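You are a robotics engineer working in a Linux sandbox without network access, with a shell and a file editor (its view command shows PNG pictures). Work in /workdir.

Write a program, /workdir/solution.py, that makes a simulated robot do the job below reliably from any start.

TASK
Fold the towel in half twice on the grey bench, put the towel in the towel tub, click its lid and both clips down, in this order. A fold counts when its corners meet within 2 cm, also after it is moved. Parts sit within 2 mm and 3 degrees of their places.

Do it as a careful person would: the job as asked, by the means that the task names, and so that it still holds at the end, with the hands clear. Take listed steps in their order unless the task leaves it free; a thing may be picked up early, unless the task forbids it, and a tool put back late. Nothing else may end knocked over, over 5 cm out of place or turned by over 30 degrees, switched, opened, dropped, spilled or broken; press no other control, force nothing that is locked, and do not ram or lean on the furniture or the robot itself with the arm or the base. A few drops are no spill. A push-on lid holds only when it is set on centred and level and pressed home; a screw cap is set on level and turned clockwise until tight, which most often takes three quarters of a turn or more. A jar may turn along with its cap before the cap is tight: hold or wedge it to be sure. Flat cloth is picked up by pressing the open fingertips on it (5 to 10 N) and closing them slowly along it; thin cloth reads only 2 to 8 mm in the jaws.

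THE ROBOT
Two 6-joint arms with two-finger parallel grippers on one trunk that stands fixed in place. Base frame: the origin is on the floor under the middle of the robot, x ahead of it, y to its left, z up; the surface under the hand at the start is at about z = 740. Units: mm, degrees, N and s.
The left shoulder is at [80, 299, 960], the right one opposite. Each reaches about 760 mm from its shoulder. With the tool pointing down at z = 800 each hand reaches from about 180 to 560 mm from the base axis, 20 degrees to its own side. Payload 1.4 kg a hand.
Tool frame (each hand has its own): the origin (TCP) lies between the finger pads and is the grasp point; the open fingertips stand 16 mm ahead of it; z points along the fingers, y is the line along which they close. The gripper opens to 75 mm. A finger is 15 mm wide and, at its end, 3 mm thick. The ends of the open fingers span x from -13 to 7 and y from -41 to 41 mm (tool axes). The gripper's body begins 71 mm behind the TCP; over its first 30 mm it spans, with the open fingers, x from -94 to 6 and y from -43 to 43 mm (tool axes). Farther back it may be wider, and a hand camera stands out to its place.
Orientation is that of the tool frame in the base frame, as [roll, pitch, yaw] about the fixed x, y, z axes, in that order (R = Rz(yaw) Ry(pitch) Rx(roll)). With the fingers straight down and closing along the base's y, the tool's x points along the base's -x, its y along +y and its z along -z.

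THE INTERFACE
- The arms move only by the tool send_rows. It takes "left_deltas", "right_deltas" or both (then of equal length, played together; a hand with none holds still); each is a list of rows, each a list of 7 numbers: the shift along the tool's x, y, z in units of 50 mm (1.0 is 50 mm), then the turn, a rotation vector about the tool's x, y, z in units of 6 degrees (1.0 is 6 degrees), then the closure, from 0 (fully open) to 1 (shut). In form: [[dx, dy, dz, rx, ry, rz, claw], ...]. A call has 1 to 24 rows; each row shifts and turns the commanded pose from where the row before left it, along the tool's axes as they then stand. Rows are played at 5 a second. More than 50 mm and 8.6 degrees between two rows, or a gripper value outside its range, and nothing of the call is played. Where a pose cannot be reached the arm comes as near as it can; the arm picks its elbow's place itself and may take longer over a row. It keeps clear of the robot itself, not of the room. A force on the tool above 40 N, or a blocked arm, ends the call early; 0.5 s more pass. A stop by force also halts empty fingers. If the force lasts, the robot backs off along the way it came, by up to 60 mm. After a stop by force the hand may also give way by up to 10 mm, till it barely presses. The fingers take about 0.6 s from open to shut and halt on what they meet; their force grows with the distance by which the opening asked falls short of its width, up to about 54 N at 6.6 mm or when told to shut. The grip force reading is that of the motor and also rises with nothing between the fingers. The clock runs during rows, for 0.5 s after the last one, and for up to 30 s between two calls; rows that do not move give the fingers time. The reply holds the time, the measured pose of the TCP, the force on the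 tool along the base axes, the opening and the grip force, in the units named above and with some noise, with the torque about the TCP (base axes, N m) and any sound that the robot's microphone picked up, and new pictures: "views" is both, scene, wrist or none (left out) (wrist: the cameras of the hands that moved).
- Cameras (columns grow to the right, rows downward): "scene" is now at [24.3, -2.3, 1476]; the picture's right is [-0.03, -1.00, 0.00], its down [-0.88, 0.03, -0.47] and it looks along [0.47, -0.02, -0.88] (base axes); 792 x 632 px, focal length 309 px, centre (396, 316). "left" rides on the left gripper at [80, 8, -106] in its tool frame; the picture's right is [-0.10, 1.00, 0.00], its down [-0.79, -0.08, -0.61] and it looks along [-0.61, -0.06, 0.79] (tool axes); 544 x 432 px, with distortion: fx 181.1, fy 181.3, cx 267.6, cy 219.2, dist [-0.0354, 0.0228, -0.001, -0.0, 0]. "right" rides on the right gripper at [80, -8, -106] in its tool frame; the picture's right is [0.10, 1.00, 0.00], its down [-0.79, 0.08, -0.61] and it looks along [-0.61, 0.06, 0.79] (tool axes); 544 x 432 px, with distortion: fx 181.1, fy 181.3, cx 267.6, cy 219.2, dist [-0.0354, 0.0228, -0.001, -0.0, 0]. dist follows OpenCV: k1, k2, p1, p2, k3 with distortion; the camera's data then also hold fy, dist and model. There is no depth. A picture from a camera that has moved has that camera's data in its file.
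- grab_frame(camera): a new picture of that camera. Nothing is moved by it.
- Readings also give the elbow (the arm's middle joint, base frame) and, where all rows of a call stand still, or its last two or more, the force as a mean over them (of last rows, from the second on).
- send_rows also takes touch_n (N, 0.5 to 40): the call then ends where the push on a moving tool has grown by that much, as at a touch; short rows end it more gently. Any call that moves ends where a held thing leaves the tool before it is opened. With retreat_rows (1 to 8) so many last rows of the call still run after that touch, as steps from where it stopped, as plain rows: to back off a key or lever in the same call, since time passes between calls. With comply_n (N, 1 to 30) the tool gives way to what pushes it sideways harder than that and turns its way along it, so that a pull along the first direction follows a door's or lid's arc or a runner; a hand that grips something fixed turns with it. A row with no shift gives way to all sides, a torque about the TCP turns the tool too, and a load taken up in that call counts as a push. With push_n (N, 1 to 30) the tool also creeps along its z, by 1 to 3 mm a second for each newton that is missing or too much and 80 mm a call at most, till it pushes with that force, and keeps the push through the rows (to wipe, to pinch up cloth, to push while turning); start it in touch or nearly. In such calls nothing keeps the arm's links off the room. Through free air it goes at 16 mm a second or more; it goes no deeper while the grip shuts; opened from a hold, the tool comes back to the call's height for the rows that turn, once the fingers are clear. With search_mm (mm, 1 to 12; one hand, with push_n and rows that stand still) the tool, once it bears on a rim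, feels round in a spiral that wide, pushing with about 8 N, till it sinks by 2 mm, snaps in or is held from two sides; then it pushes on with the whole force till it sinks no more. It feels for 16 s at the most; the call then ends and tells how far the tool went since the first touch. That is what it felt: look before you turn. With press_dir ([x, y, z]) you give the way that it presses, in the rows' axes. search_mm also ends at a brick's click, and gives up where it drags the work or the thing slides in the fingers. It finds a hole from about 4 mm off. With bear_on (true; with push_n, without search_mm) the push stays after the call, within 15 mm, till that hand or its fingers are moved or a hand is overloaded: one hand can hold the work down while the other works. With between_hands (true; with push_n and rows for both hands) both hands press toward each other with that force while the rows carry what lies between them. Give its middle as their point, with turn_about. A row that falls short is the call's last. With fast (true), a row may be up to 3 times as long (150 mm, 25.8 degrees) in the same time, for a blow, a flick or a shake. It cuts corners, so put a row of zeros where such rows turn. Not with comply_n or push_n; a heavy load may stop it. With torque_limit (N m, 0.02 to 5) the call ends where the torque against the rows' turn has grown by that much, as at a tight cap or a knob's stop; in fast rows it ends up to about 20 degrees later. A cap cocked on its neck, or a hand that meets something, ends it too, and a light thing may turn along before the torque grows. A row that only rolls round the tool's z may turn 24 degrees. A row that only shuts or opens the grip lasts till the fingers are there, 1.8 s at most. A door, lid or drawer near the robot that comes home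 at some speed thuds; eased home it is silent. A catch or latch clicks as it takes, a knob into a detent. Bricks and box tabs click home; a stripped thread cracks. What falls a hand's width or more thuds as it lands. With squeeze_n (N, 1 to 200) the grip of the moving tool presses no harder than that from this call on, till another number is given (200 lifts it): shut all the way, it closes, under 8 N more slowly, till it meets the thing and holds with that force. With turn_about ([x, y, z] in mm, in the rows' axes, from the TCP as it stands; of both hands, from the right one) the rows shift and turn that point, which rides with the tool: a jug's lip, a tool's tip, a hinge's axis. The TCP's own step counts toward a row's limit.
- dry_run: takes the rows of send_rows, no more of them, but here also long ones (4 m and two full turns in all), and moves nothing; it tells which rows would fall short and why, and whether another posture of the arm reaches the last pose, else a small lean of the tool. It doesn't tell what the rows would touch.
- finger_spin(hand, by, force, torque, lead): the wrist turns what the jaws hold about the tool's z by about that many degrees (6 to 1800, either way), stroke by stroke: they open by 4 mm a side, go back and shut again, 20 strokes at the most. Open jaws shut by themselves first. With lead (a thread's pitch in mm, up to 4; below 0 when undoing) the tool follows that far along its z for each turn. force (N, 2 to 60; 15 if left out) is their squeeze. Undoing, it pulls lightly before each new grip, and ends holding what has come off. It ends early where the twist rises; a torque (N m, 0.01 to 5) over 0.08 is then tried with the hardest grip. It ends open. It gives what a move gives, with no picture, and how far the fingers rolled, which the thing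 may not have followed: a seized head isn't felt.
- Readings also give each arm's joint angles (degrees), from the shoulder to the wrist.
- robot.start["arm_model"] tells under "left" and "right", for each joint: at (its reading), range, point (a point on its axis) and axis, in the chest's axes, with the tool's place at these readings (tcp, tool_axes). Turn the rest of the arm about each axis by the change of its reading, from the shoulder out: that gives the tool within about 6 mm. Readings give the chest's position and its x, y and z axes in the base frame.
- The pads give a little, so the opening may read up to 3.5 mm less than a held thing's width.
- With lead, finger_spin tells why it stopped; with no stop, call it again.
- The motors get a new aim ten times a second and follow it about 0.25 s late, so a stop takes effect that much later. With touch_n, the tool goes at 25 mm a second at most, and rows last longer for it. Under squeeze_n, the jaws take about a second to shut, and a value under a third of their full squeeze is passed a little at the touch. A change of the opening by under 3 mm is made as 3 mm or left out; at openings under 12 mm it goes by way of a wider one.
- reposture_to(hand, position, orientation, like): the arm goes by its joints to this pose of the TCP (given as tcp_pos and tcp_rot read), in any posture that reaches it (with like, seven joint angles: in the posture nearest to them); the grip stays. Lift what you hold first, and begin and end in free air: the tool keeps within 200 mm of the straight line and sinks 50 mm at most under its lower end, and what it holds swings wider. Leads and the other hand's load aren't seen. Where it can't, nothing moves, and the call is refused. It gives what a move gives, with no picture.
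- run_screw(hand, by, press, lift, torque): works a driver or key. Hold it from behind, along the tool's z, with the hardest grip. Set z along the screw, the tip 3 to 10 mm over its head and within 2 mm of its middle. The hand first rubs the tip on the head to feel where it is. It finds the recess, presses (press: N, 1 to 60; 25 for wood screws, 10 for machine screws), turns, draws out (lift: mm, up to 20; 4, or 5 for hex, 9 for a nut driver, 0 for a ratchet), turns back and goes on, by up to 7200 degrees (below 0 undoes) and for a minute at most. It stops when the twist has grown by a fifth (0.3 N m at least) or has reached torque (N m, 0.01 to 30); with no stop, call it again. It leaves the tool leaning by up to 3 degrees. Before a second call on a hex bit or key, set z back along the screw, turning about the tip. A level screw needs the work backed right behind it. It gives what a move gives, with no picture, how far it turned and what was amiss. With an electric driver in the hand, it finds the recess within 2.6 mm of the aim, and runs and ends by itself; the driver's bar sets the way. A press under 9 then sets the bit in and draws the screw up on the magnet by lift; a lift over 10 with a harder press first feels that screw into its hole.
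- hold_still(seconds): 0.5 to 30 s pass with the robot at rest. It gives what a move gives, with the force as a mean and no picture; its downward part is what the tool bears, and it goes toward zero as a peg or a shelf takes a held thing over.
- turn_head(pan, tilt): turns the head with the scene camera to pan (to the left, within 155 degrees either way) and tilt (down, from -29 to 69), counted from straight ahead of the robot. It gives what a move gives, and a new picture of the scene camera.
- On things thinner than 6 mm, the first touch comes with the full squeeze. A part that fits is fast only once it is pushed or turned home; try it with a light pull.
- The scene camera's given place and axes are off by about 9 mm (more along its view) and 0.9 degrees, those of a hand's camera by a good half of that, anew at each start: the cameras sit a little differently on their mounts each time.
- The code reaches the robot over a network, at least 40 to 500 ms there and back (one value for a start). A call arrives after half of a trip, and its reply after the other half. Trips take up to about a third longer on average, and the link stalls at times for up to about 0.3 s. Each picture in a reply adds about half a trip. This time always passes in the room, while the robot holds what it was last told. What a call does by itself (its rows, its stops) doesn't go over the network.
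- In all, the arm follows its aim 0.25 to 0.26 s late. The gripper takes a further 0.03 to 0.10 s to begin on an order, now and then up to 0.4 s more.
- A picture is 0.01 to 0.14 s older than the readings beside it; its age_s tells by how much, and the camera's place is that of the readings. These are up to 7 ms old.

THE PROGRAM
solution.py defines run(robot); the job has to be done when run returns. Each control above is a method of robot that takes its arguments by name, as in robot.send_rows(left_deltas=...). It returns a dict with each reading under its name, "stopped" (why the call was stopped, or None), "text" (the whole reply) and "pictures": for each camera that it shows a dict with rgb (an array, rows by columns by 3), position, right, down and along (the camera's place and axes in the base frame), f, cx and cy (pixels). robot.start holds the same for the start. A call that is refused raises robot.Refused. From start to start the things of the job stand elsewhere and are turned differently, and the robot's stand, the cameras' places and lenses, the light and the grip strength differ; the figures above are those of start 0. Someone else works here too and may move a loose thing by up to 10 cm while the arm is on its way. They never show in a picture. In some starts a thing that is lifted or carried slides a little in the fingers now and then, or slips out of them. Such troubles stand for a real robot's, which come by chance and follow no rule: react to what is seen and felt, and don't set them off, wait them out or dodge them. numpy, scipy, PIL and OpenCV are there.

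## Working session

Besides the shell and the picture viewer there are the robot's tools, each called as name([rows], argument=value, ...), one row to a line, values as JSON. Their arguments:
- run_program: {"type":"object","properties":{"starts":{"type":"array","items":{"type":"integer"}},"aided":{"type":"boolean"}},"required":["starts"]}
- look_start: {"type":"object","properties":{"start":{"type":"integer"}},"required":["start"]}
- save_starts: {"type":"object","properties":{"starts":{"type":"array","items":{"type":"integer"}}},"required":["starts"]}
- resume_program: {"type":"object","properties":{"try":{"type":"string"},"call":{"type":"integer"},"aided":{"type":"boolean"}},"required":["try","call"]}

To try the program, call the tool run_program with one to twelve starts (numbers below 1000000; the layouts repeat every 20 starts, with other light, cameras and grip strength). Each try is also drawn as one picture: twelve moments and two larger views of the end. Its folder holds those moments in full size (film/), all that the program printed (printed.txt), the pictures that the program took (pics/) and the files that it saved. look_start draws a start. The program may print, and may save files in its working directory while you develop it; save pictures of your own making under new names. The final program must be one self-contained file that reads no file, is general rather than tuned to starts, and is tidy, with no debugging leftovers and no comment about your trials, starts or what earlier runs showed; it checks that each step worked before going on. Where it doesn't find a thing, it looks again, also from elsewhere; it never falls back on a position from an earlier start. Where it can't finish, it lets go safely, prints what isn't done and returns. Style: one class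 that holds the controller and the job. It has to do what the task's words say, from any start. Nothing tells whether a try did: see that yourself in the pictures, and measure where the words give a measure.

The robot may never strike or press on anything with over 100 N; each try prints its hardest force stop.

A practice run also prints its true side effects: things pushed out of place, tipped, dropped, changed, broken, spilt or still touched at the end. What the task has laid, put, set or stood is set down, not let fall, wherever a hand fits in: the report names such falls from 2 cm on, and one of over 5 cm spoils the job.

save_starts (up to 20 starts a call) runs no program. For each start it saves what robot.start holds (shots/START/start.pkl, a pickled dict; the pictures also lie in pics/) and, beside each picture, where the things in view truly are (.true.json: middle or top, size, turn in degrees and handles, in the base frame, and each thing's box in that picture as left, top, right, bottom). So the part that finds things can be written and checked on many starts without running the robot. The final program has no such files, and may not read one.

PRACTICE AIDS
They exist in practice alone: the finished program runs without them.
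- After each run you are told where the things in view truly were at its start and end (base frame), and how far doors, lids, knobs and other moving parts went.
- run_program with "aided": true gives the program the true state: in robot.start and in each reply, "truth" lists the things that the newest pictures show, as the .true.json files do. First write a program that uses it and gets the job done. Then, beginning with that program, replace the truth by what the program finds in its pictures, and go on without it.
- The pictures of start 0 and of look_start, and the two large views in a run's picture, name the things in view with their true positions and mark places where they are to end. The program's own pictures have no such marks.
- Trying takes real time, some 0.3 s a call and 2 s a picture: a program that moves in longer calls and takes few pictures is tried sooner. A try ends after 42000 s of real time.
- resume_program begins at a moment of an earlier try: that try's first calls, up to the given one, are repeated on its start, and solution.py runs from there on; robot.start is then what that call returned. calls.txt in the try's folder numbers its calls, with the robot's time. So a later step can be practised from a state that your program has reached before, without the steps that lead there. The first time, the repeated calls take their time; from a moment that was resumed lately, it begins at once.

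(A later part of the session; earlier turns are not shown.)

View /workdir/runs/088_start3135/film.png

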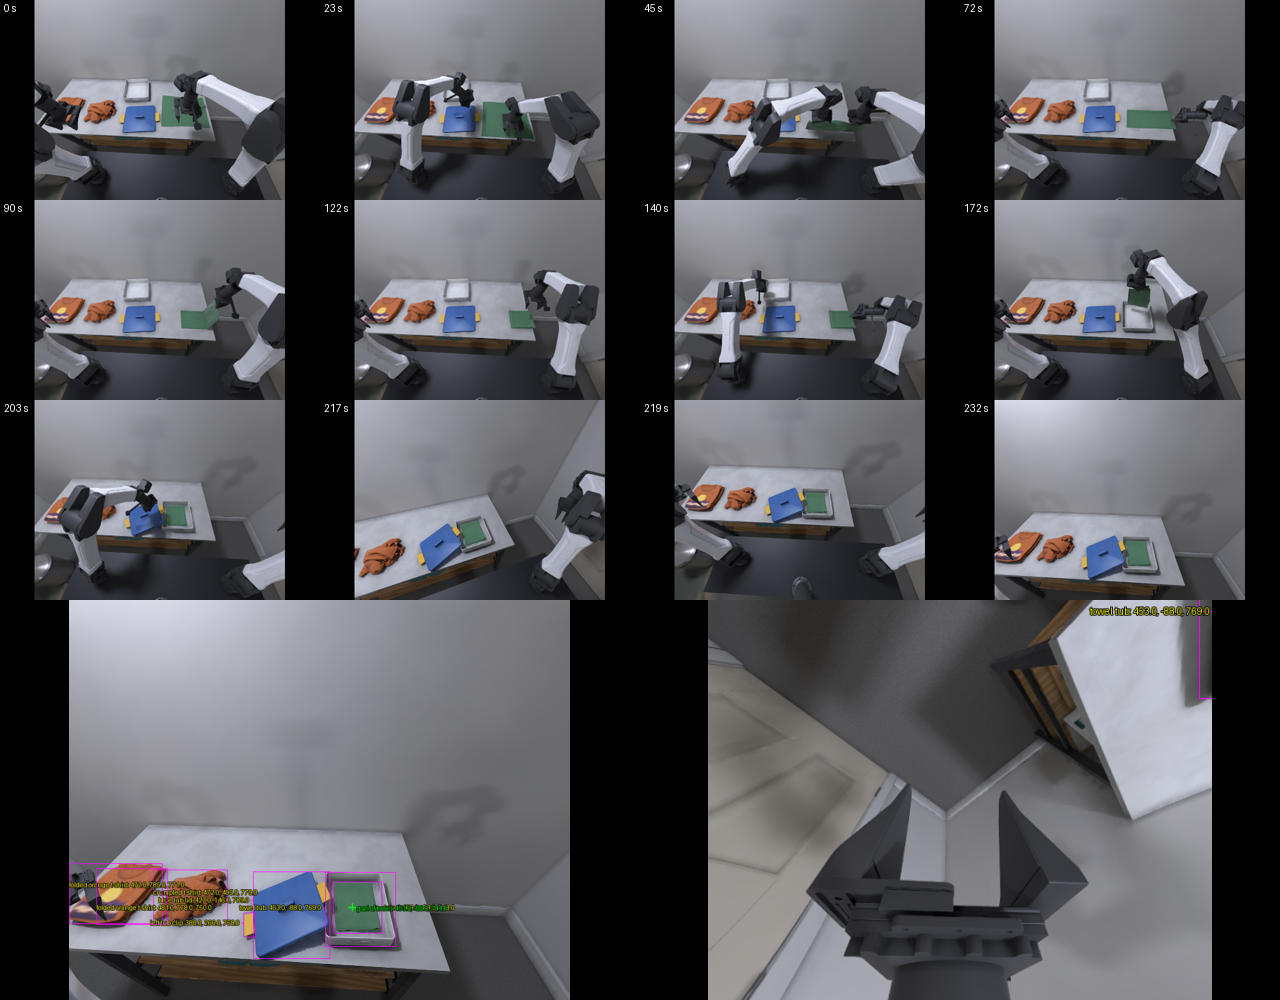

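```bash
cd /workdir/dev; sed -n 1,330p core.py
```

```text
"""Fold the towel twice, put it in its tub, and close the tub's lid and both clips."""
import re

import cv2
import numpy as np
from scipy import ndimage
from scipy.linalg import block_diag
from scipy.spatial.transform import Rotation

HANDS = ("left", "right")
SIDE = {"left": 1, "right": -1}
X, Y, Z = np.eye(3)
DOWN = np.diag([-1.0, 1.0, -1.0])
NO_FORCE = np.zeros(3)

# The robot. Lengths are in mm, angles in degrees, forces in N.
JOINTS = [0, 1, 3, 4, 5, 6]
STIFFNESS = np.array([80, 80, 80, 10, 10, 10]) * 1000 * np.pi / 180
LEAST_BEND = (-180, -180, 34, -180, 10, -180)
WRIST_TURN = 114.0
TIP = 16.0
FULL_OPENING = 75.0
EMPTY = 0.8
NEAREST = 295.0
CAMERA_MOUNT = {"left": (79.53, 7.81, -105.61), "right": (79.56, -7.79, -106.62)}
# Edges of the left gripper that its camera sees: the jaw they ride on, and their ends (tool frame, open).
GRIPPER_EDGES = np.array([
    (-1, 6.4, -44.4, -10.8, 6.4, -62.2, -54.0), (-1, -8.0, -37.4, 12.0, -53.7, -39.9, -39.5),
    (-1, 6.2, -40.4, 12.9, 6.2, -43.7, -5.5), (-1, -1.9, -62.2, -62.0, -36.4, -62.4, -61.8),
    (1, 6.2, 43.0, -7.1, 6.0, 59.1, -45.8), (1, -4.9, 37.3, 15.6, -45.5, 39.3, -30.1),
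    (1, 6.1, 40.8, 11.7, 6.1, 44.4, -8.8), (1, 4.7, 61.7, -50.8, 4.2, 62.2, -64.6),
    (1, 6.9, 24.9, -64.0, 6.8, 6.5, -64.0), (0, -0.7, -17.9, -70.4, -0.9, 0.0, -70.4),
    (0, -22.7, -36.9, -85.7, -44.8, -36.9, -85.7), (0, -28.5, 36.8, -85.8, -70.0, 37.0, -85.6)])

# The things of the job.
BENCH = 740.0
BENCH_THICKNESS = 29.0
PALEST = {"green": 0.55, "blue": 1.0}
TOWEL = (295.0, 358.0)
LID_SIZE = (234.0, 218.0, 16.0)
LID_PROFILE = ((0, 2), (0, 10), (1, 12), (3, 13))
HANDLE_GRIP = 21.0
CLIP_PIVOT = (119.0, 10.0)
CLIP_END = (154.0, 35.0)
SEAT = 49.0
TUB_RIM = (223.0, 207.0, 11.5)
TUB_WALL = 3.0
TUB_HEIGHT = 58.0

# How the towel is handled.
TOWEL_REACH = 410.0
PINCH_INSETS = (39.0, 24.0)
PINCH_OPENING = 39.0
PINCH_SKEW = 10.0  # makes up for the way the towel's halves shear apart as they hang
PINCH_FORCE = 8.0
PLEAT = 1.5
SLIDE_FORCE = 4.0
PACKET_LENGTH = 175.0
HEM_SQUEEZE = 8
RAISED_CORNER = 6.0  # the held half's corner stands up, and so seems this much farther from the camera
LAYER_CREEP = 6.0  # the upper half is laid so much short, as it creeps out when the towel is laid in the tub
# By the number of layers: how far the hems overhang the bench, how far ahead of their middle they are gripped,
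# and what the jaws may then read.
OVERHANG = {2: 17.5, 4: 19.5}
HEM_GRIP = {2: -10.0, 4: 17.0}
THICKNESS = {2: (2.4, 5.0), 4: (3.85, 7.5)}

# What is estimated from the pictures, with how far each figure may be off before any is seen.
ARM_DOUBT = (1.0, 1.5, 2.0, 2.0, 1.5, 2.5, 0.5, 0.5, 0.5, 0.5)
DOUBTS = {"scene": (10, 10, 14, 1, 1, 1), "left": ARM_DOUBT, "right": ARM_DOUBT,
          "lid": (40, 40, 0.1, 0.05, 0.05, 8), "tub": (40, 40, 8)}
JOINT_PLAY = 0.2


def unit(v):
    v = np.asarray(v, float)
    return v / (np.linalg.norm(v, axis=-1, keepdims=True) + 1e-12)


def turned(vector):
    """The rotation matrix of a rotation vector in degrees."""
    return cv2.Rodrigues(np.radians(np.asarray(vector, float)))[0]


def turn_of(matrix):
    """The rotation vector, in degrees, of a rotation matrix."""
    return np.degrees(Rotation.from_matrix(matrix).as_rotvec())


def heading(v):
    return np.degrees(np.arctan2(v[1], v[0]))


def toward(angle):
    return np.array([np.cos(np.radians(angle)), np.sin(np.radians(angle)), 0.0])


def wrapped(angle, period):
    return (angle + period / 2) % period - period / 2


def facing(yaw=0.0, tilt=0.0, roll=0.0):
    """Fingers down, swung forward by tilt and to the left by roll, with the whole hand turned by yaw."""
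    return turned(Z * yaw) @ turned(X * roll) @ turned(Y * -tilt) @ DOWN


def over(point, height):
    return np.array([point[0], point[1], BENCH + height])


def rounded_rectangle(length, width, radius, per_side=24):
    """Points round a rounded rectangle, and their outward normals."""
    points, normals = [], []
    for k in range(4):
        a, b = (length, width) if k % 2 == 0 else (width, length)
        quarter = turned(Z * 90 * k)
        for t in np.linspace(-1, 1, per_side):
            points.append(quarter @ [a / 2, t * (b / 2 - radius), 0])
            normals.append(quarter @ X)
        for angle in (18, 36, 54, 72):
            points.append(quarter @ ([a / 2 - radius, b / 2 - radius, 0] + radius * toward(angle)))
            normals.append(quarter @ toward(angle))
    return np.array(points), np.array(normals)


def project(cam, points):
    local = (np.asarray(points, float) - cam["p"]) @ cam["R"]
    depth = np.maximum(local[..., 2], 1.0)
    x, y = local[..., 0] / depth, local[..., 1] / depth
    k1, k2, p1, p2, _ = cam["D"]
    r = x * x + y * y
    gain = 1 + k1 * r + k2 * r * r
    u = x * gain + 2 * p1 * x * y + p2 * (r + 2 * x * x)
    v = y * gain + p1 * (r + 2 * y * y) + 2 * p2 * x * y
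    return np.stack([u, v], -1) * np.diag(cam["K"])[:2] + cam["K"][:2, 2]


def on_plane(cam, pixels, z):
    """Where the rays through these pixels meet the level plane at z."""
    flat = cv2.undistortPointsIter(np.asarray(pixels, float).reshape(-1, 1, 2), cam["K"], cam["D"],
                                   None, None, (3, 30, 1e-6)).reshape(-1, 2)
    rays = np.c_[flat, np.ones(len(flat))] @ cam["R"].T
    return cam["p"] + rays * ((z - cam["p"][2]) / np.minimum(rays[:, 2], -0.01))[:, None]


def sample(image, pixels):
    if image.ndim == 3:
        return np.stack([sample(image[..., k], pixels) for k in range(3)], -1)
    return ndimage.map_coordinates(image, [pixels[..., 1], pixels[..., 0]], order=1, mode="nearest")


def in_picture(cam, pixels, margin=4):
    size = np.array(cam["image"].shape[1::-1])
    return ((pixels > margin) & (pixels < size - 1 - margin)).all(-1)


def colour_cast(rgb):
    """The colour that a camera gives to grey, from a picture that shows mostly bench, walls and floor."""
    some = rgb[::3, ::3].reshape(-1, 3).astype(np.float32)
    some = some[(some.mean(1) > 30) & (some.max(1) < 250)]
    return np.median(some / some.mean(1, keepdims=True), 0)


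def white_balanced(rgb, cast):
    """The picture with its grey parts made neutral and brought to a brightness of about 128."""
    image, burnt = np.float32(rgb / cast), rgb >= 250
    some = image[::3, ::3][~burnt[::3, ::3].any(2)]
    grey = some[(some.mean(1) > 60) & (np.ptp(some, axis=1) < 0.25 * some.mean(1))]
    if len(grey) > 100:
        image *= 128 / np.median(grey) / np.median(grey / grey.mean(1, keepdims=True), 0)
    return np.where(burnt, image.max(2, keepdims=True), image)


def tint(colours, name):
    """How much of the named colour each pixel has; over 1 where it plainly has it."""
    r, g, b = np.moveaxis(colours + 4, -1, 0)
    if name == "green":
        return np.minimum((g / r - 1) / 0.2, (g / b - 1) / 0.1)
    if name == "blue":
        return np.minimum(np.minimum((b / r - 1) / 0.4, (b / g - 1) / 0.2), (b - r) / 18)
    return np.minimum(np.minimum((g / b - 1) / 0.4, (g / r - 0.6) / 0.08), r / g)


def patches(view, colour):
    """The pixels round each sizeable patch of this colour, anticlockwise, the largest patch first.

    Cloth seen at a slant is pale, so less of the colour will do where there is no more of it nearby."""
    strength = tint(cv2.GaussianBlur(view["image"], (0, 0), 0.8), colour)
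    mask = np.uint8(strength > np.clip(cv2.dilate(strength, np.ones((7, 7))) / 2, PALEST[colour], 1))
    mask = cv2.morphologyEx(mask, cv2.MORPH_OPEN, np.ones((3, 3), np.uint8))
    found = sorted(cv2.findContours(mask, cv2.RETR_EXTERNAL, cv2.CHAIN_APPROX_NONE)[0], key=cv2.contourArea)[::-1]
    return [patch[:, 0] for patch in found if cv2.contourArea(patch) > max(150, cv2.contourArea(found[0]) / 12)]


def area(outline):
    return cv2.contourArea(np.float32(outline[:, :2]))


def extent(outline, origin, yaw, lane):
    """How far an outline reaches from the origin, backward and forward along yaw, within a lane this wide."""
    local = (outline - origin) @ turned(Z * yaw)
    inside = local[np.abs(local[:, 1]) < lane / 2, 0]
    return (inside.min(), inside.max()) if len(inside) else (np.nan, np.nan)


def corners_of(outline, yaw):
    """The near right, far right, far left and near left corner of an outline, looking along yaw."""
    return outline[(outline @ np.transpose([toward(yaw + a) for a in (-135, -45, 45, 135)])).argmax(0)]


def box_round(outline):
    """The middle, the turn, and the two sizes of the smallest rectangle round an outline."""
    turn = wrapped(cv2.minAreaRect(np.float32(outline[:, :2]))[2], 90)
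    local = outline @ turned(Z * turn)
    return turned(Z * turn) @ (local.min(0) + local.max(0)) / 2, turn, np.ptp(local, axis=0)[:2]


def peak(strength, offsets, border):
    """The offset of each row's highest value, between samples, and that value (0 where it is no peak)."""
    j = strength[:, border:-border].argmax(1) + border
    before, top, after = (strength[np.arange(len(j)), j + k] for k in (-1, 0, 1))
    shift = np.clip(0.5 * (before - after) / (before - 2 * top + after - 1e-9), -1, 1)
    return offsets[j] + shift * (offsets[1] - offsets[0]), top * (top >= np.maximum(before, after))


def across(cam, points, tangents):
    """The pixels of points on an outline that runs anticlockwise, and its outward normals in the picture."""
    pixels = project(cam, points)
    along = unit(project(cam, points + tangents) - pixels)
    return pixels, along[:, ::-1] * [-1, 1]


def colour_edges(cam, pixels, normals, reach, colour):
    """Where, along each normal, the colour gives way to the grey of bench, wall or tub."""
    offsets = np.arange(-reach - 3, reach + 3.1, 0.5)
    strips = sample(cam["image"], pixels[:, None] + normals[:, None] * offsets[:, None])
    chroma = strips @ {"blue": (-1, 0, 1), "green": (-0.6, 1, -0.4), "yellow": (0.5, 0.5, -1)}[colour]
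    offset, strength = peak(-ndimage.gaussian_filter1d(chroma, 1.6, axis=1, order=1), offsets, 6)
    found = pixels + normals * offset[:, None]
    inner, outer = sample(cam["image"], found - 3 * normals), sample(cam["image"], found + 3.5 * normals)
    grey = (np.ptp(outer, axis=1) < 0.2 * outer.mean(1)) & (outer.mean(1) > 60)
    return found, (strength > 0) & (tint(inner, colour) > PALEST[colour]) & grey & in_picture(cam, found)


def pale_rims(cam, pixels, normals, reach, widths):
    """Where, along each normal, a pale line of about this width in pixels stands out.

    Close by, one of its edges will do, since it merges with a brightly lit floor or bench behind it."""
    offsets = np.arange(-reach - 2, reach + 2.1, 0.5)
    grey = cv2.GaussianBlur(cam["image"].min(2), (0, 0), 0.6)

    def shades(offsets):
        flank = widths[:, None] / 2 + 1.5
        return [sample(grey, pixels[:, None] + normals[:, None] * (offsets + k * flank)[..., None]) for k in (-1, 0, 1)]

    before, middle, after = shades(offsets)
    line, strength = peak(ndimage.gaussian_filter1d(middle - np.maximum(before, after), 1, axis=1), offsets, 4)
    merged = np.maximum(before, after) > 0.9 * np.median(middle.max(1))
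    edge, slope = peak(np.abs(ndimage.gaussian_filter1d(middle, 1, axis=1, order=1)) * merged, offsets, 2)
    before, _, after = shades(edge[:, None])
    beside_edge = edge + np.sign(after - before)[:, 0] * (widths / 2 + 0.2)
    found = pixels + normals * np.where(strength > 4, line, beside_edge)[:, None]
    return found, ((strength > 4) | (slope > 3) & (reach < 5)) & (sample(grey, found) > 90) & in_picture(cam, found)


def robust_step(misses, x, active, prior, information, tolerance):
    """One linearised, outlier-proof least-squares step; gives the new x, its information, and the misses."""
    r = misses(x)
    slopes = np.zeros((len(r), len(x)))
    for k in active:
        slopes[:, k] = (misses(x + 1e-3 * (np.arange(len(x)) == k)) - r) / 1e-3
    step = np.zeros(len(x))
    for width in tolerance * np.array([8, 4, 2, 1.5, 1, 1, 1]):
        weighted = slopes.T / (1 + ((r + slopes @ step) / width) ** 2) ** 2
        total = weighted @ slopes + information
        step = -np.linalg.solve(total, weighted @ r + information @ (x - prior))
    return x + step, total, r + slopes @ step


class TowelPacker:
    """The controller and the job. Poses are those of the fingertips, where they truly are."""

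    def __init__(self, robot):
        self.robot = robot
        self.reply = robot.start
        chest = np.array(robot.start["chest position"], float)
        self.arms = {}
        for hand in HANDS:
            model = robot.start["arm_model"][hand]
            axes = turned(turn_of(np.array(model["tool_axes"]).T))
            self.arms[hand] = dict(
                at=np.array(model["at"])[JOINTS], range=np.array(model["range"])[JOINTS],
                points=np.array(model["point"])[JOINTS] + chest, axes=unit(model["axis"])[JOINTS],
                tip=model["tcp"] + chest + TIP * axes[:, 2], R=axes)
        ends = np.cumsum([len(d) for d in DOUBTS.values()])
        self.slots = {name: np.arange(end - len(DOUBTS[name]), end) for name, end in zip(DOUBTS, ends)}
        self.state = np.zeros(ends[-1])
        self.covariance = np.diag(np.concatenate(list(DOUBTS.values())) ** 2.0)
        self.casts = {name: colour_cast(picture["rgb"]) for name, picture in robot.start["pictures"].items()}
        self.mounts, self.sent, self.aim = {}, {}, {}
        self.heard = ""
        self.tracing = self.bench = self.homes = self.grip = self.held = None
        self.sides, self.slack, self.insets, self.layers = {}, {}, dict.fromkeys(HANDS, PINCH_INSETS[0]), 1
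        self.hems = self.hem_tilt = self.drape = None
        for hand in HANDS:
            self.take_over(hand, robot.start[hand + "_opening"])

    # ---- Kinematics ----

    def forward(self, hand, q):
        """The fingertips' pose at these joint angles, with each joint's point and axis."""
        arm = self.arms[hand]
        R, shift, points, axes = np.eye(3), np.zeros(3), [], []
        for point, axis, angle in zip(arm["points"], arm["axes"], q - arm["at"]):
            points.append(R @ point + shift)
            axes.append(R @ axis)
            R = R @ turned(axis * angle)
            shift = points[-1] - R @ point
        return R @ arm["tip"] + shift, R @ arm["R"], np.array(points), np.array(axes)

    def inverse(self, hand, p, R, q):
        """The joint angles near q that give this pose, and by how much they miss it; the lean gives way first."""
        low, high = np.maximum(self.arms[hand]["range"][:, 0] + 3, LEAST_BEND), self.arms[hand]["range"][:, 1] - 3
        for _ in range(40):
            now, axes_now, points, axes = self.forward(hand, q)
            miss = np.r_[p - now, 70 * np.radians(turn_of(R @ axes_now.T))]
            slopes = np.vstack([np.cross(axes, now - points).T, 70 * axes.T])
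            for _ in range(2):
                step = np.degrees(np.linalg.solve(slopes.T @ slopes + 9 * np.eye(6), slopes.T @ miss))
                slopes[:, ((q <= low) & (step < 0)) | ((q >= high) & (step > 0))] = 0
```

```bash
cd /workdir/dev; sed -n 330,611p core.py
```

```text
                slopes[:, ((q <= low) & (step < 0)) | ((q >= high) & (step > 0))] = 0
            if np.abs(step).max() < 0.005:
                break
            q = np.clip(q + step * min(1, 20 / np.abs(step).max()), low, high)
        return q, np.linalg.norm(miss)

    def read_pose(self, hand):
        R = Rotation.from_euler("xyz", self.reply[hand + "_tcp_rot"], degrees=True).as_matrix()
        return self.reply[hand + "_tcp_pos"] + TIP * R[:, 2], R

    def joints(self, hand):
        return self.inverse(hand, *self.read_pose(hand), np.array(self.reply[hand + "_joint angles"])[JOINTS])[0]

    def joint_errors(self, hand, q, state):
        """True joint angles less the read ones: an offset each, and a sag under the arm's weight."""
        tip, R, points, axes = self.forward(hand, q)
        levers = -np.cross(axes, tip - R @ [40, 0, 120] - points)[1:5, 2] / [300, 300, 100, 100]
        figures = state[self.slots[hand]]
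        return figures[:6] + np.r_[0, figures[6:] * levers, 0]

    def pose(self, hand):
        q = self.joints(hand)
        return self.forward(hand, q + self.joint_errors(hand, q, self.state))[:2]

    # ---- Motion ----

    def take_over(self, hand, opening, force=NO_FORCE):
        """Go on from where the hand is, as the robot does at the start and where a call is cut short."""
        p, R = self.pose(hand)
        aim = self.aim[hand] = dict(p=p, R=R, opening=opening, force=force)
        self.sent[hand] = self.order(hand, aim, self.joints(hand))[0] if force.any() else self.read_pose(hand)

    def order(self, hand, aim, q):
        """The pose to ask for so that the soft arm stands at the aim and pushes with the aim's force."""
        q, _ = self.inverse(hand, aim["p"], aim["R"], q)
        tip, _, points, axes = self.forward(hand, q)
        wound = np.cross(axes, tip - points) @ aim["force"] / STIFFNESS
        return self.forward(hand, q - self.joint_errors(hand, q, self.state) + wound)[:2], q

    def move(self, step=30.0, turn=7.0, hold=0, squeeze=None, **paths):
        """Lead the named hands through their waypoints; what a waypoint leaves out stays.

        Gives False where a hand loses what it holds on the way, or presses too hard."""
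        paths = {hand: path if isinstance(path, list) else [path] for hand, path in paths.items()}
        aims = [{hand: self.aim[hand] for hand in paths}]
        for k in range(max(map(len, paths.values()))):
            old = aims[-1]
            new = {hand: {**old[hand], **path[min(k, len(path) - 1)]} for hand, path in paths.items()}
            turns = {hand: turn_of(new[hand]["R"] @ old[hand]["R"].T) for hand in paths}
            count = int(np.ceil(max(max(np.linalg.norm(new[h]["p"] - old[h]["p"]) / step,
                                        np.linalg.norm(new[h]["force"] - old[h]["force"]) / 2.0,
                                        np.linalg.norm(turns[h]) / turn, 1) for h in paths) - 1e-6))
            for t in np.arange(1, count + 1) / count:
                aims.append({h: {key: turned(turns[h] * t) @ value if key == "R" else value + (new[h][key] - value) * t
                                 for key, value in old[h].items()} for h in paths})
        aims = aims[1:] + aims[-1:] * hold
        while aims:
            played = self.play(aims[:24], dict(squeeze_n=squeeze) if squeeze else {})
            if "left the tool" in self.reply["text"]:
                if min(map(self.opening, paths)) < EMPTY:
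                    return False
            elif self.reply["stopped"]:
                if any(aim["force"].any() for aim in aims[played - 1].values()):
                    return False
                raise RuntimeError(f"the arm was stopped: {self.reply['stopped']}")
            aims = aims[played:] or aims[-1:] * bool(self.reply["stopped"])
        return True

    def play(self, aims, options):
        """Send one call's worth of aims. Gives how many of them were played."""
        rows = {}
        for hand in aims[0]:
            q, rows[hand + "_deltas"] = self.joints(hand), []
            p, R = self.sent[hand]
            for aim in aims:
                (to_p, to_R), q = self.order(hand, aim[hand], q)
                shift, turn = R.T @ (to_p - TIP * to_R[:, 2] - p) + TIP * Z, turn_of(R.T @ to_R)
                part = 1 / max(1, np.linalg.norm(shift) / 49.5, np.linalg.norm(turn) / 8.5)
                claw = np.clip(1 - aim[hand]["opening"] / FULL_OPENING, 0, 1)
                rows[hand + "_deltas"].append(np.r_[shift * part / 50, turn * part / 6, claw].tolist())
                tcp, R = p + R @ (shift * part - TIP * Z), R @ turned(turn * part)
                p = tcp + TIP * R[:, 2]
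            self.sent[hand], self.aim[hand] = (p, R), aims[-1][hand]
        self.reply = self.robot.send_rows(**rows, **options)
        self.heard += " ".join(re.findall(r"heard.*", self.reply["text"]))
        cut = re.search(r"(?:stopped in|out of reach.*?) row (\d+)", self.reply["text"])
        played, stopped = max(1, int(cut[1])) if cut else len(aims), self.reply["stopped"]
        if stopped:
            self.sent = {hand: self.read_pose(hand) for hand in HANDS}
        if cut or stopped:
            for hand, aim in aims[played - 1].items():
                self.take_over(hand, self.aim[hand]["opening"], NO_FORCE if stopped else aim["force"])
        return played

    def opening(self, hand):
        return self.reply[hand + "_opening"]

    def swing(self, hand, p):
        return heading(p - self.arms[hand]["points"][0])

    def reaches(self, hand, p, R):
        q, miss = self.inverse(hand, p, R, np.array([0, 30, 80, 60, 90, 0.0]))
        return miss < 0.5 and q[2] > 46 and abs(q[3]) < 78 and 15 < q[4] < 165 and abs(q[5]) < WRIST_TURN

    def attitude(self, hand, points, yaw, tilt=0, roll=0):
        """The hand's axes, tilted as little more than asked as it takes to reach all these points."""
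        for more in range(0, 60, 3):
            R = facing(yaw, tilt + more, roll)
            if all(self.reaches(hand, p, R) for p in points):
                return R
        raise RuntimeError(f"the {hand} hand cannot reach {np.round(points[0])}")

    def waypoint(self, hand, p, yaw, tilt=0, roll=0):
        return dict(p=p, R=self.attitude(hand, [p], yaw, tilt, roll), force=NO_FORCE)

    def travel(self, **goals):
        """Go to these waypoints over everything that stands on the bench, and come to rest.

        A hand that ends far off has lost count in a call that was cut short, and goes on from where it is."""
        paths = {}
        for hand, goal in goals.items():
            start = self.aim[hand]["p"]
            level = max(start[2], goal["p"][2], BENCH + min(130, np.linalg.norm(goal["p"] - start)))
            paths[hand] = [dict(p=np.r_[start[:2], min(level, BENCH + 130)] if start[2] < BENCH + 130 else start),
                           {**goal, "p": np.r_[goal["p"][:2], min(level, goal["p"][2] + 70)]}, goal]
        self.move(45, 8, hold=2, **paths)
        for hand, goal in goals.items():
            if np.linalg.norm(self.read_pose(hand)[0] - self.sent[hand][0]) > 8:
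                self.sent[hand] = self.read_pose(hand)
                self.move(hold=3, **{hand: goal})

    def park(self, *hands):
        self.travel(**{hand: dict(p=np.array([260, 560 * SIDE[hand], 980.0]), R=facing(50 * SIDE[hand]))
                       for hand in hands})

    def release(self, *hands, opening=FULL_OPENING, lift=80):
        """Stop pressing, open the jaws, and rise."""
        self.move(25, hold=1, **{hand: [dict(force=NO_FORCE), dict(opening=opening), {},
                                        dict(p=self.aim[hand]["p"] + Z * lift)] for hand in hands})

    # ---- Cameras ----

    def view(self, name, picture=None):
        """A picture of the named camera, a new one unless it is given, with what is needed to place it."""
        picture = picture or self.robot.grab_frame(camera=name)["pictures"][name]
        K = np.array([[picture["f"], 0, picture["cx"]], [0, picture.get("fy", picture["f"]), picture["cy"]], [0, 0, 1]])
        R = turned(turn_of(np.array([picture["right"], picture["down"], picture["along"]]).T))
        view = dict(name=name, K=K, D=np.array(picture.get("dist", [0] * 5), float), R=R,
                    p=np.array(picture["position"], float), image=white_balanced(picture["rgb"], self.casts[name]))
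        if name in HANDS:
            view.update(q=self.joints(name), play=np.zeros(6))
            if name not in self.mounts:
                self.find_mount(view)
        return view

    def camera(self, view, state=None):
        """The view, placed where its camera truly was."""
        state = np.r_[self.state, view.get("play", np.zeros(6))] if state is None else state
        name = view["name"]
        if name == "scene":
            error = state[self.slots[name]]
            return {**view, "p": view["p"] + view["R"] @ error[:3], "R": view["R"] @ turned(error[3:])}
        p, R = self.forward(name, view["q"] + self.joint_errors(name, view["q"], state) + state[-6:])[:2]
        return {**view, "p": p + R @ self.mounts[name][0], "R": R @ self.mounts[name][1]}

    def find_mount(self, view):
        """Find how a hand's camera sits on it from the edges of the gripper in its picture."""
        hand = view["name"]
        R, p = self.read_pose(hand)[1].T @ view["R"], np.array(CAMERA_MOUNT[hand])
        jaws = GRIPPER_EDGES[:, :1] * Y * (self.reply[hand + "_opening"] - FULL_OPENING) / 2
        mirror = (1, 1, 1) if hand == "left" else (1, -1, 1)
        first, last = (GRIPPER_EDGES[:, 1:4] + jaws) * mirror, (GRIPPER_EDGES[:, 4:] + jaws) * mirror
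        points, tangents = np.linspace(first, last, 7).reshape(-1, 3), np.tile(unit(last - first), (7, 1))
        image = np.sqrt(view["image"] * 255)

        def placed(x):
            return {**view, "p": p + x[:3], "R": turned(x[3:]) @ R}

        normals = across(placed(np.zeros(6)), points, tangents)[1]
        down, right = np.gradient(cv2.GaussianBlur(image, (0, 0), 1.5), axis=(0, 1))
        shifts = np.stack(np.meshgrid(*[np.arange(-14.4, 14.5, 1.2)] * 3), -1).reshape(-1, 3)
        pixels = np.rint(project(placed(np.zeros(6)), points - shifts[:, None])).astype(int)
        u, v = np.moveaxis(np.clip(pixels, 0, np.array(image.shape[1::-1]) - 1), -1, 0)
        contrast = np.linalg.norm(right[v, u] * normals[:, :1] + down[v, u] * normals[:, 1:], axis=-1)
        x = np.r_[shifts[np.minimum(contrast, 15).sum(1).argmax()], 0, 0, 0]
        for reach in (4, 3, 2, 1.5):
            pixels, normals = across(placed(x), points, tangents)
            offsets = np.arange(-reach - 2, reach + 2.1, 0.5)
            strips = sample(image, pixels[:, None] + normals[:, None] * offsets[:, None])
            slope = np.linalg.norm(ndimage.gaussian_filter1d(strips, 1.6, axis=1, order=1), axis=-1)
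            offset, strength = peak(slope, offsets, 4)
            plain = strength > 3
            x = robust_step(lambda x: (((project(placed(x), points) - pixels) * normals).sum(1) - offset)[plain] * 2,
                            x, range(6), 0, np.diag(np.array([4, 4, 4, 0.35, 0.35, 0.35]) ** -2.0), reach)[0]
        self.mounts[hand] = (placed(x)["p"] - TIP * Z, placed(x)["R"])

    def outlines(self, view, colour, height):
        """The outlines of the patches of this colour, laid on the plane so high over the bench."""
        return [on_plane(self.camera(view), patch, BENCH + height) for patch in patches(view, colour)]

    # ---- The estimate of cameras, arms and things ----

    def suppose(self, name, value, doubt=None):
        """Forget what was known of a thing, and start again from a rough place."""
        slot = self.slots[name]
        self.state[slot] = value
        self.covariance[slot, :] = self.covariance[:, slot] = 0
        self.covariance[slot, slot] = np.square(doubt or DOUBTS[name])

    def lid_pose(self, state=None):
        """The middle of the lid's underside, and its axes, of which x runs from clip to clip."""
        x, y, height, roll, pitch, yaw = (self.state if state is None else state)[self.slots["lid"]]
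        return over((x, y), height), turned((roll, pitch, 0)) @ turned(Z * yaw)

    def lid_edges(self, cam, state, reach):
        ring, outward = rounded_rectangle(*LID_SIZE)
        rings = np.array([ring - outward * inset + Z * height for inset, height in LID_PROFILE])
        p, R = self.lid_pose(state)
        normals = across(cam, rings[0] @ R.T + p, np.cross(Z, outward) @ R.T)[1]
        outermost = (project(cam, rings @ R.T + p) * normals).sum(2).argmax(0)
        local = rings[outermost, np.arange(len(ring))]

        def model(state):
            p, R = self.lid_pose(state)
            return local @ R.T + p

        return model, normals, *colour_edges(cam, project(cam, model(state)), normals, reach, "blue"), 1.0

    def tub_pose(self, state=None):
        """The middle of the tub's rim, and its axes, of which x runs from catch to catch."""
        x, y, yaw = (self.state if state is None else state)[self.slots["tub"]]
        return over((x, y), TUB_HEIGHT), turned(Z * yaw)

    def tub_edges(self, cam, state, reach):
        ring, outward = rounded_rectangle(*TUB_RIM)

        def model(state, local=ring):
            p, R = self.tub_pose(state)
            return local @ R.T + p

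        pixels, normals = across(cam, model(state), np.cross(Z, outward) @ self.tub_pose(state)[1].T)
        widths = np.abs(((project(cam, model(state, ring + TUB_WALL * outward)) - pixels) * normals).sum(1))
        return model, normals, *pale_rims(cam, pixels, normals, reach, widths), 1.0

    def towel_edges(self, cam, state, reach):
        view, traced, normals = self.tracing

        def model(state, pixels=traced):
            return on_plane(self.camera(view, state), pixels, BENCH + 1.5)

        pixels, normals = across(cam, model(state), model(state, traced + normals[:, ::-1] * [1, -1]) - model(state))
        return model, normals, *colour_edges(cam, pixels, normals, reach, "green"), 3.0

    def refine(self, view, things, reaches, enough=0.2):
        """Fit the things' outlines to a picture. Where enough of one fits, learn from it; gives that share, or 0."""
        prior = np.r_[self.state, np.zeros(6)]
        information = block_diag(np.linalg.inv(self.covariance), np.eye(6) / JOINT_PLAY ** 2)
        active = np.concatenate([slot for name, slot in self.slots.items() if name in ("scene", view["name"], *things)]
                                + [len(self.state) + np.arange(6)])
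        state = prior
        for reach in reaches:
            cam, parts = self.camera(view, state), []
            for name in things:
                model, normals, found, good, roughness = getattr(self, name + "_edges")(cam, state, reach)
                points = model(state)
                per_mm = np.linalg.norm([((project(cam, points + axis) - project(cam, points)) * normals).sum(1)
                                         for axis in (X, Y, Z)], axis=0)
                parts.append((model, good, found[good], (normals / np.hypot(1.0, roughness * per_mm)[:, None])[good]))

            def misses(state):
                cam = self.camera(view, state)
                return np.concatenate([((project(cam, model(state)[good]) - found) * scaled).sum(1)
                                       for model, good, found, scaled in parts])

            state, total, rest = robust_step(misses, state, active, prior, information, max(reach / 4, 0.8))
        rests = np.split(rest, np.cumsum([part[1].sum() for part in parts]))
        share = max((np.abs(r) < 0.7).sum() / len(part[1]) for r, part in zip(rests, parts))
        if share < enough:
            return 0
        self.state, view["play"] = state[:-6], state[-6:]
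        self.covariance = np.linalg.inv(total)[:-6, :-6]
        return share
```

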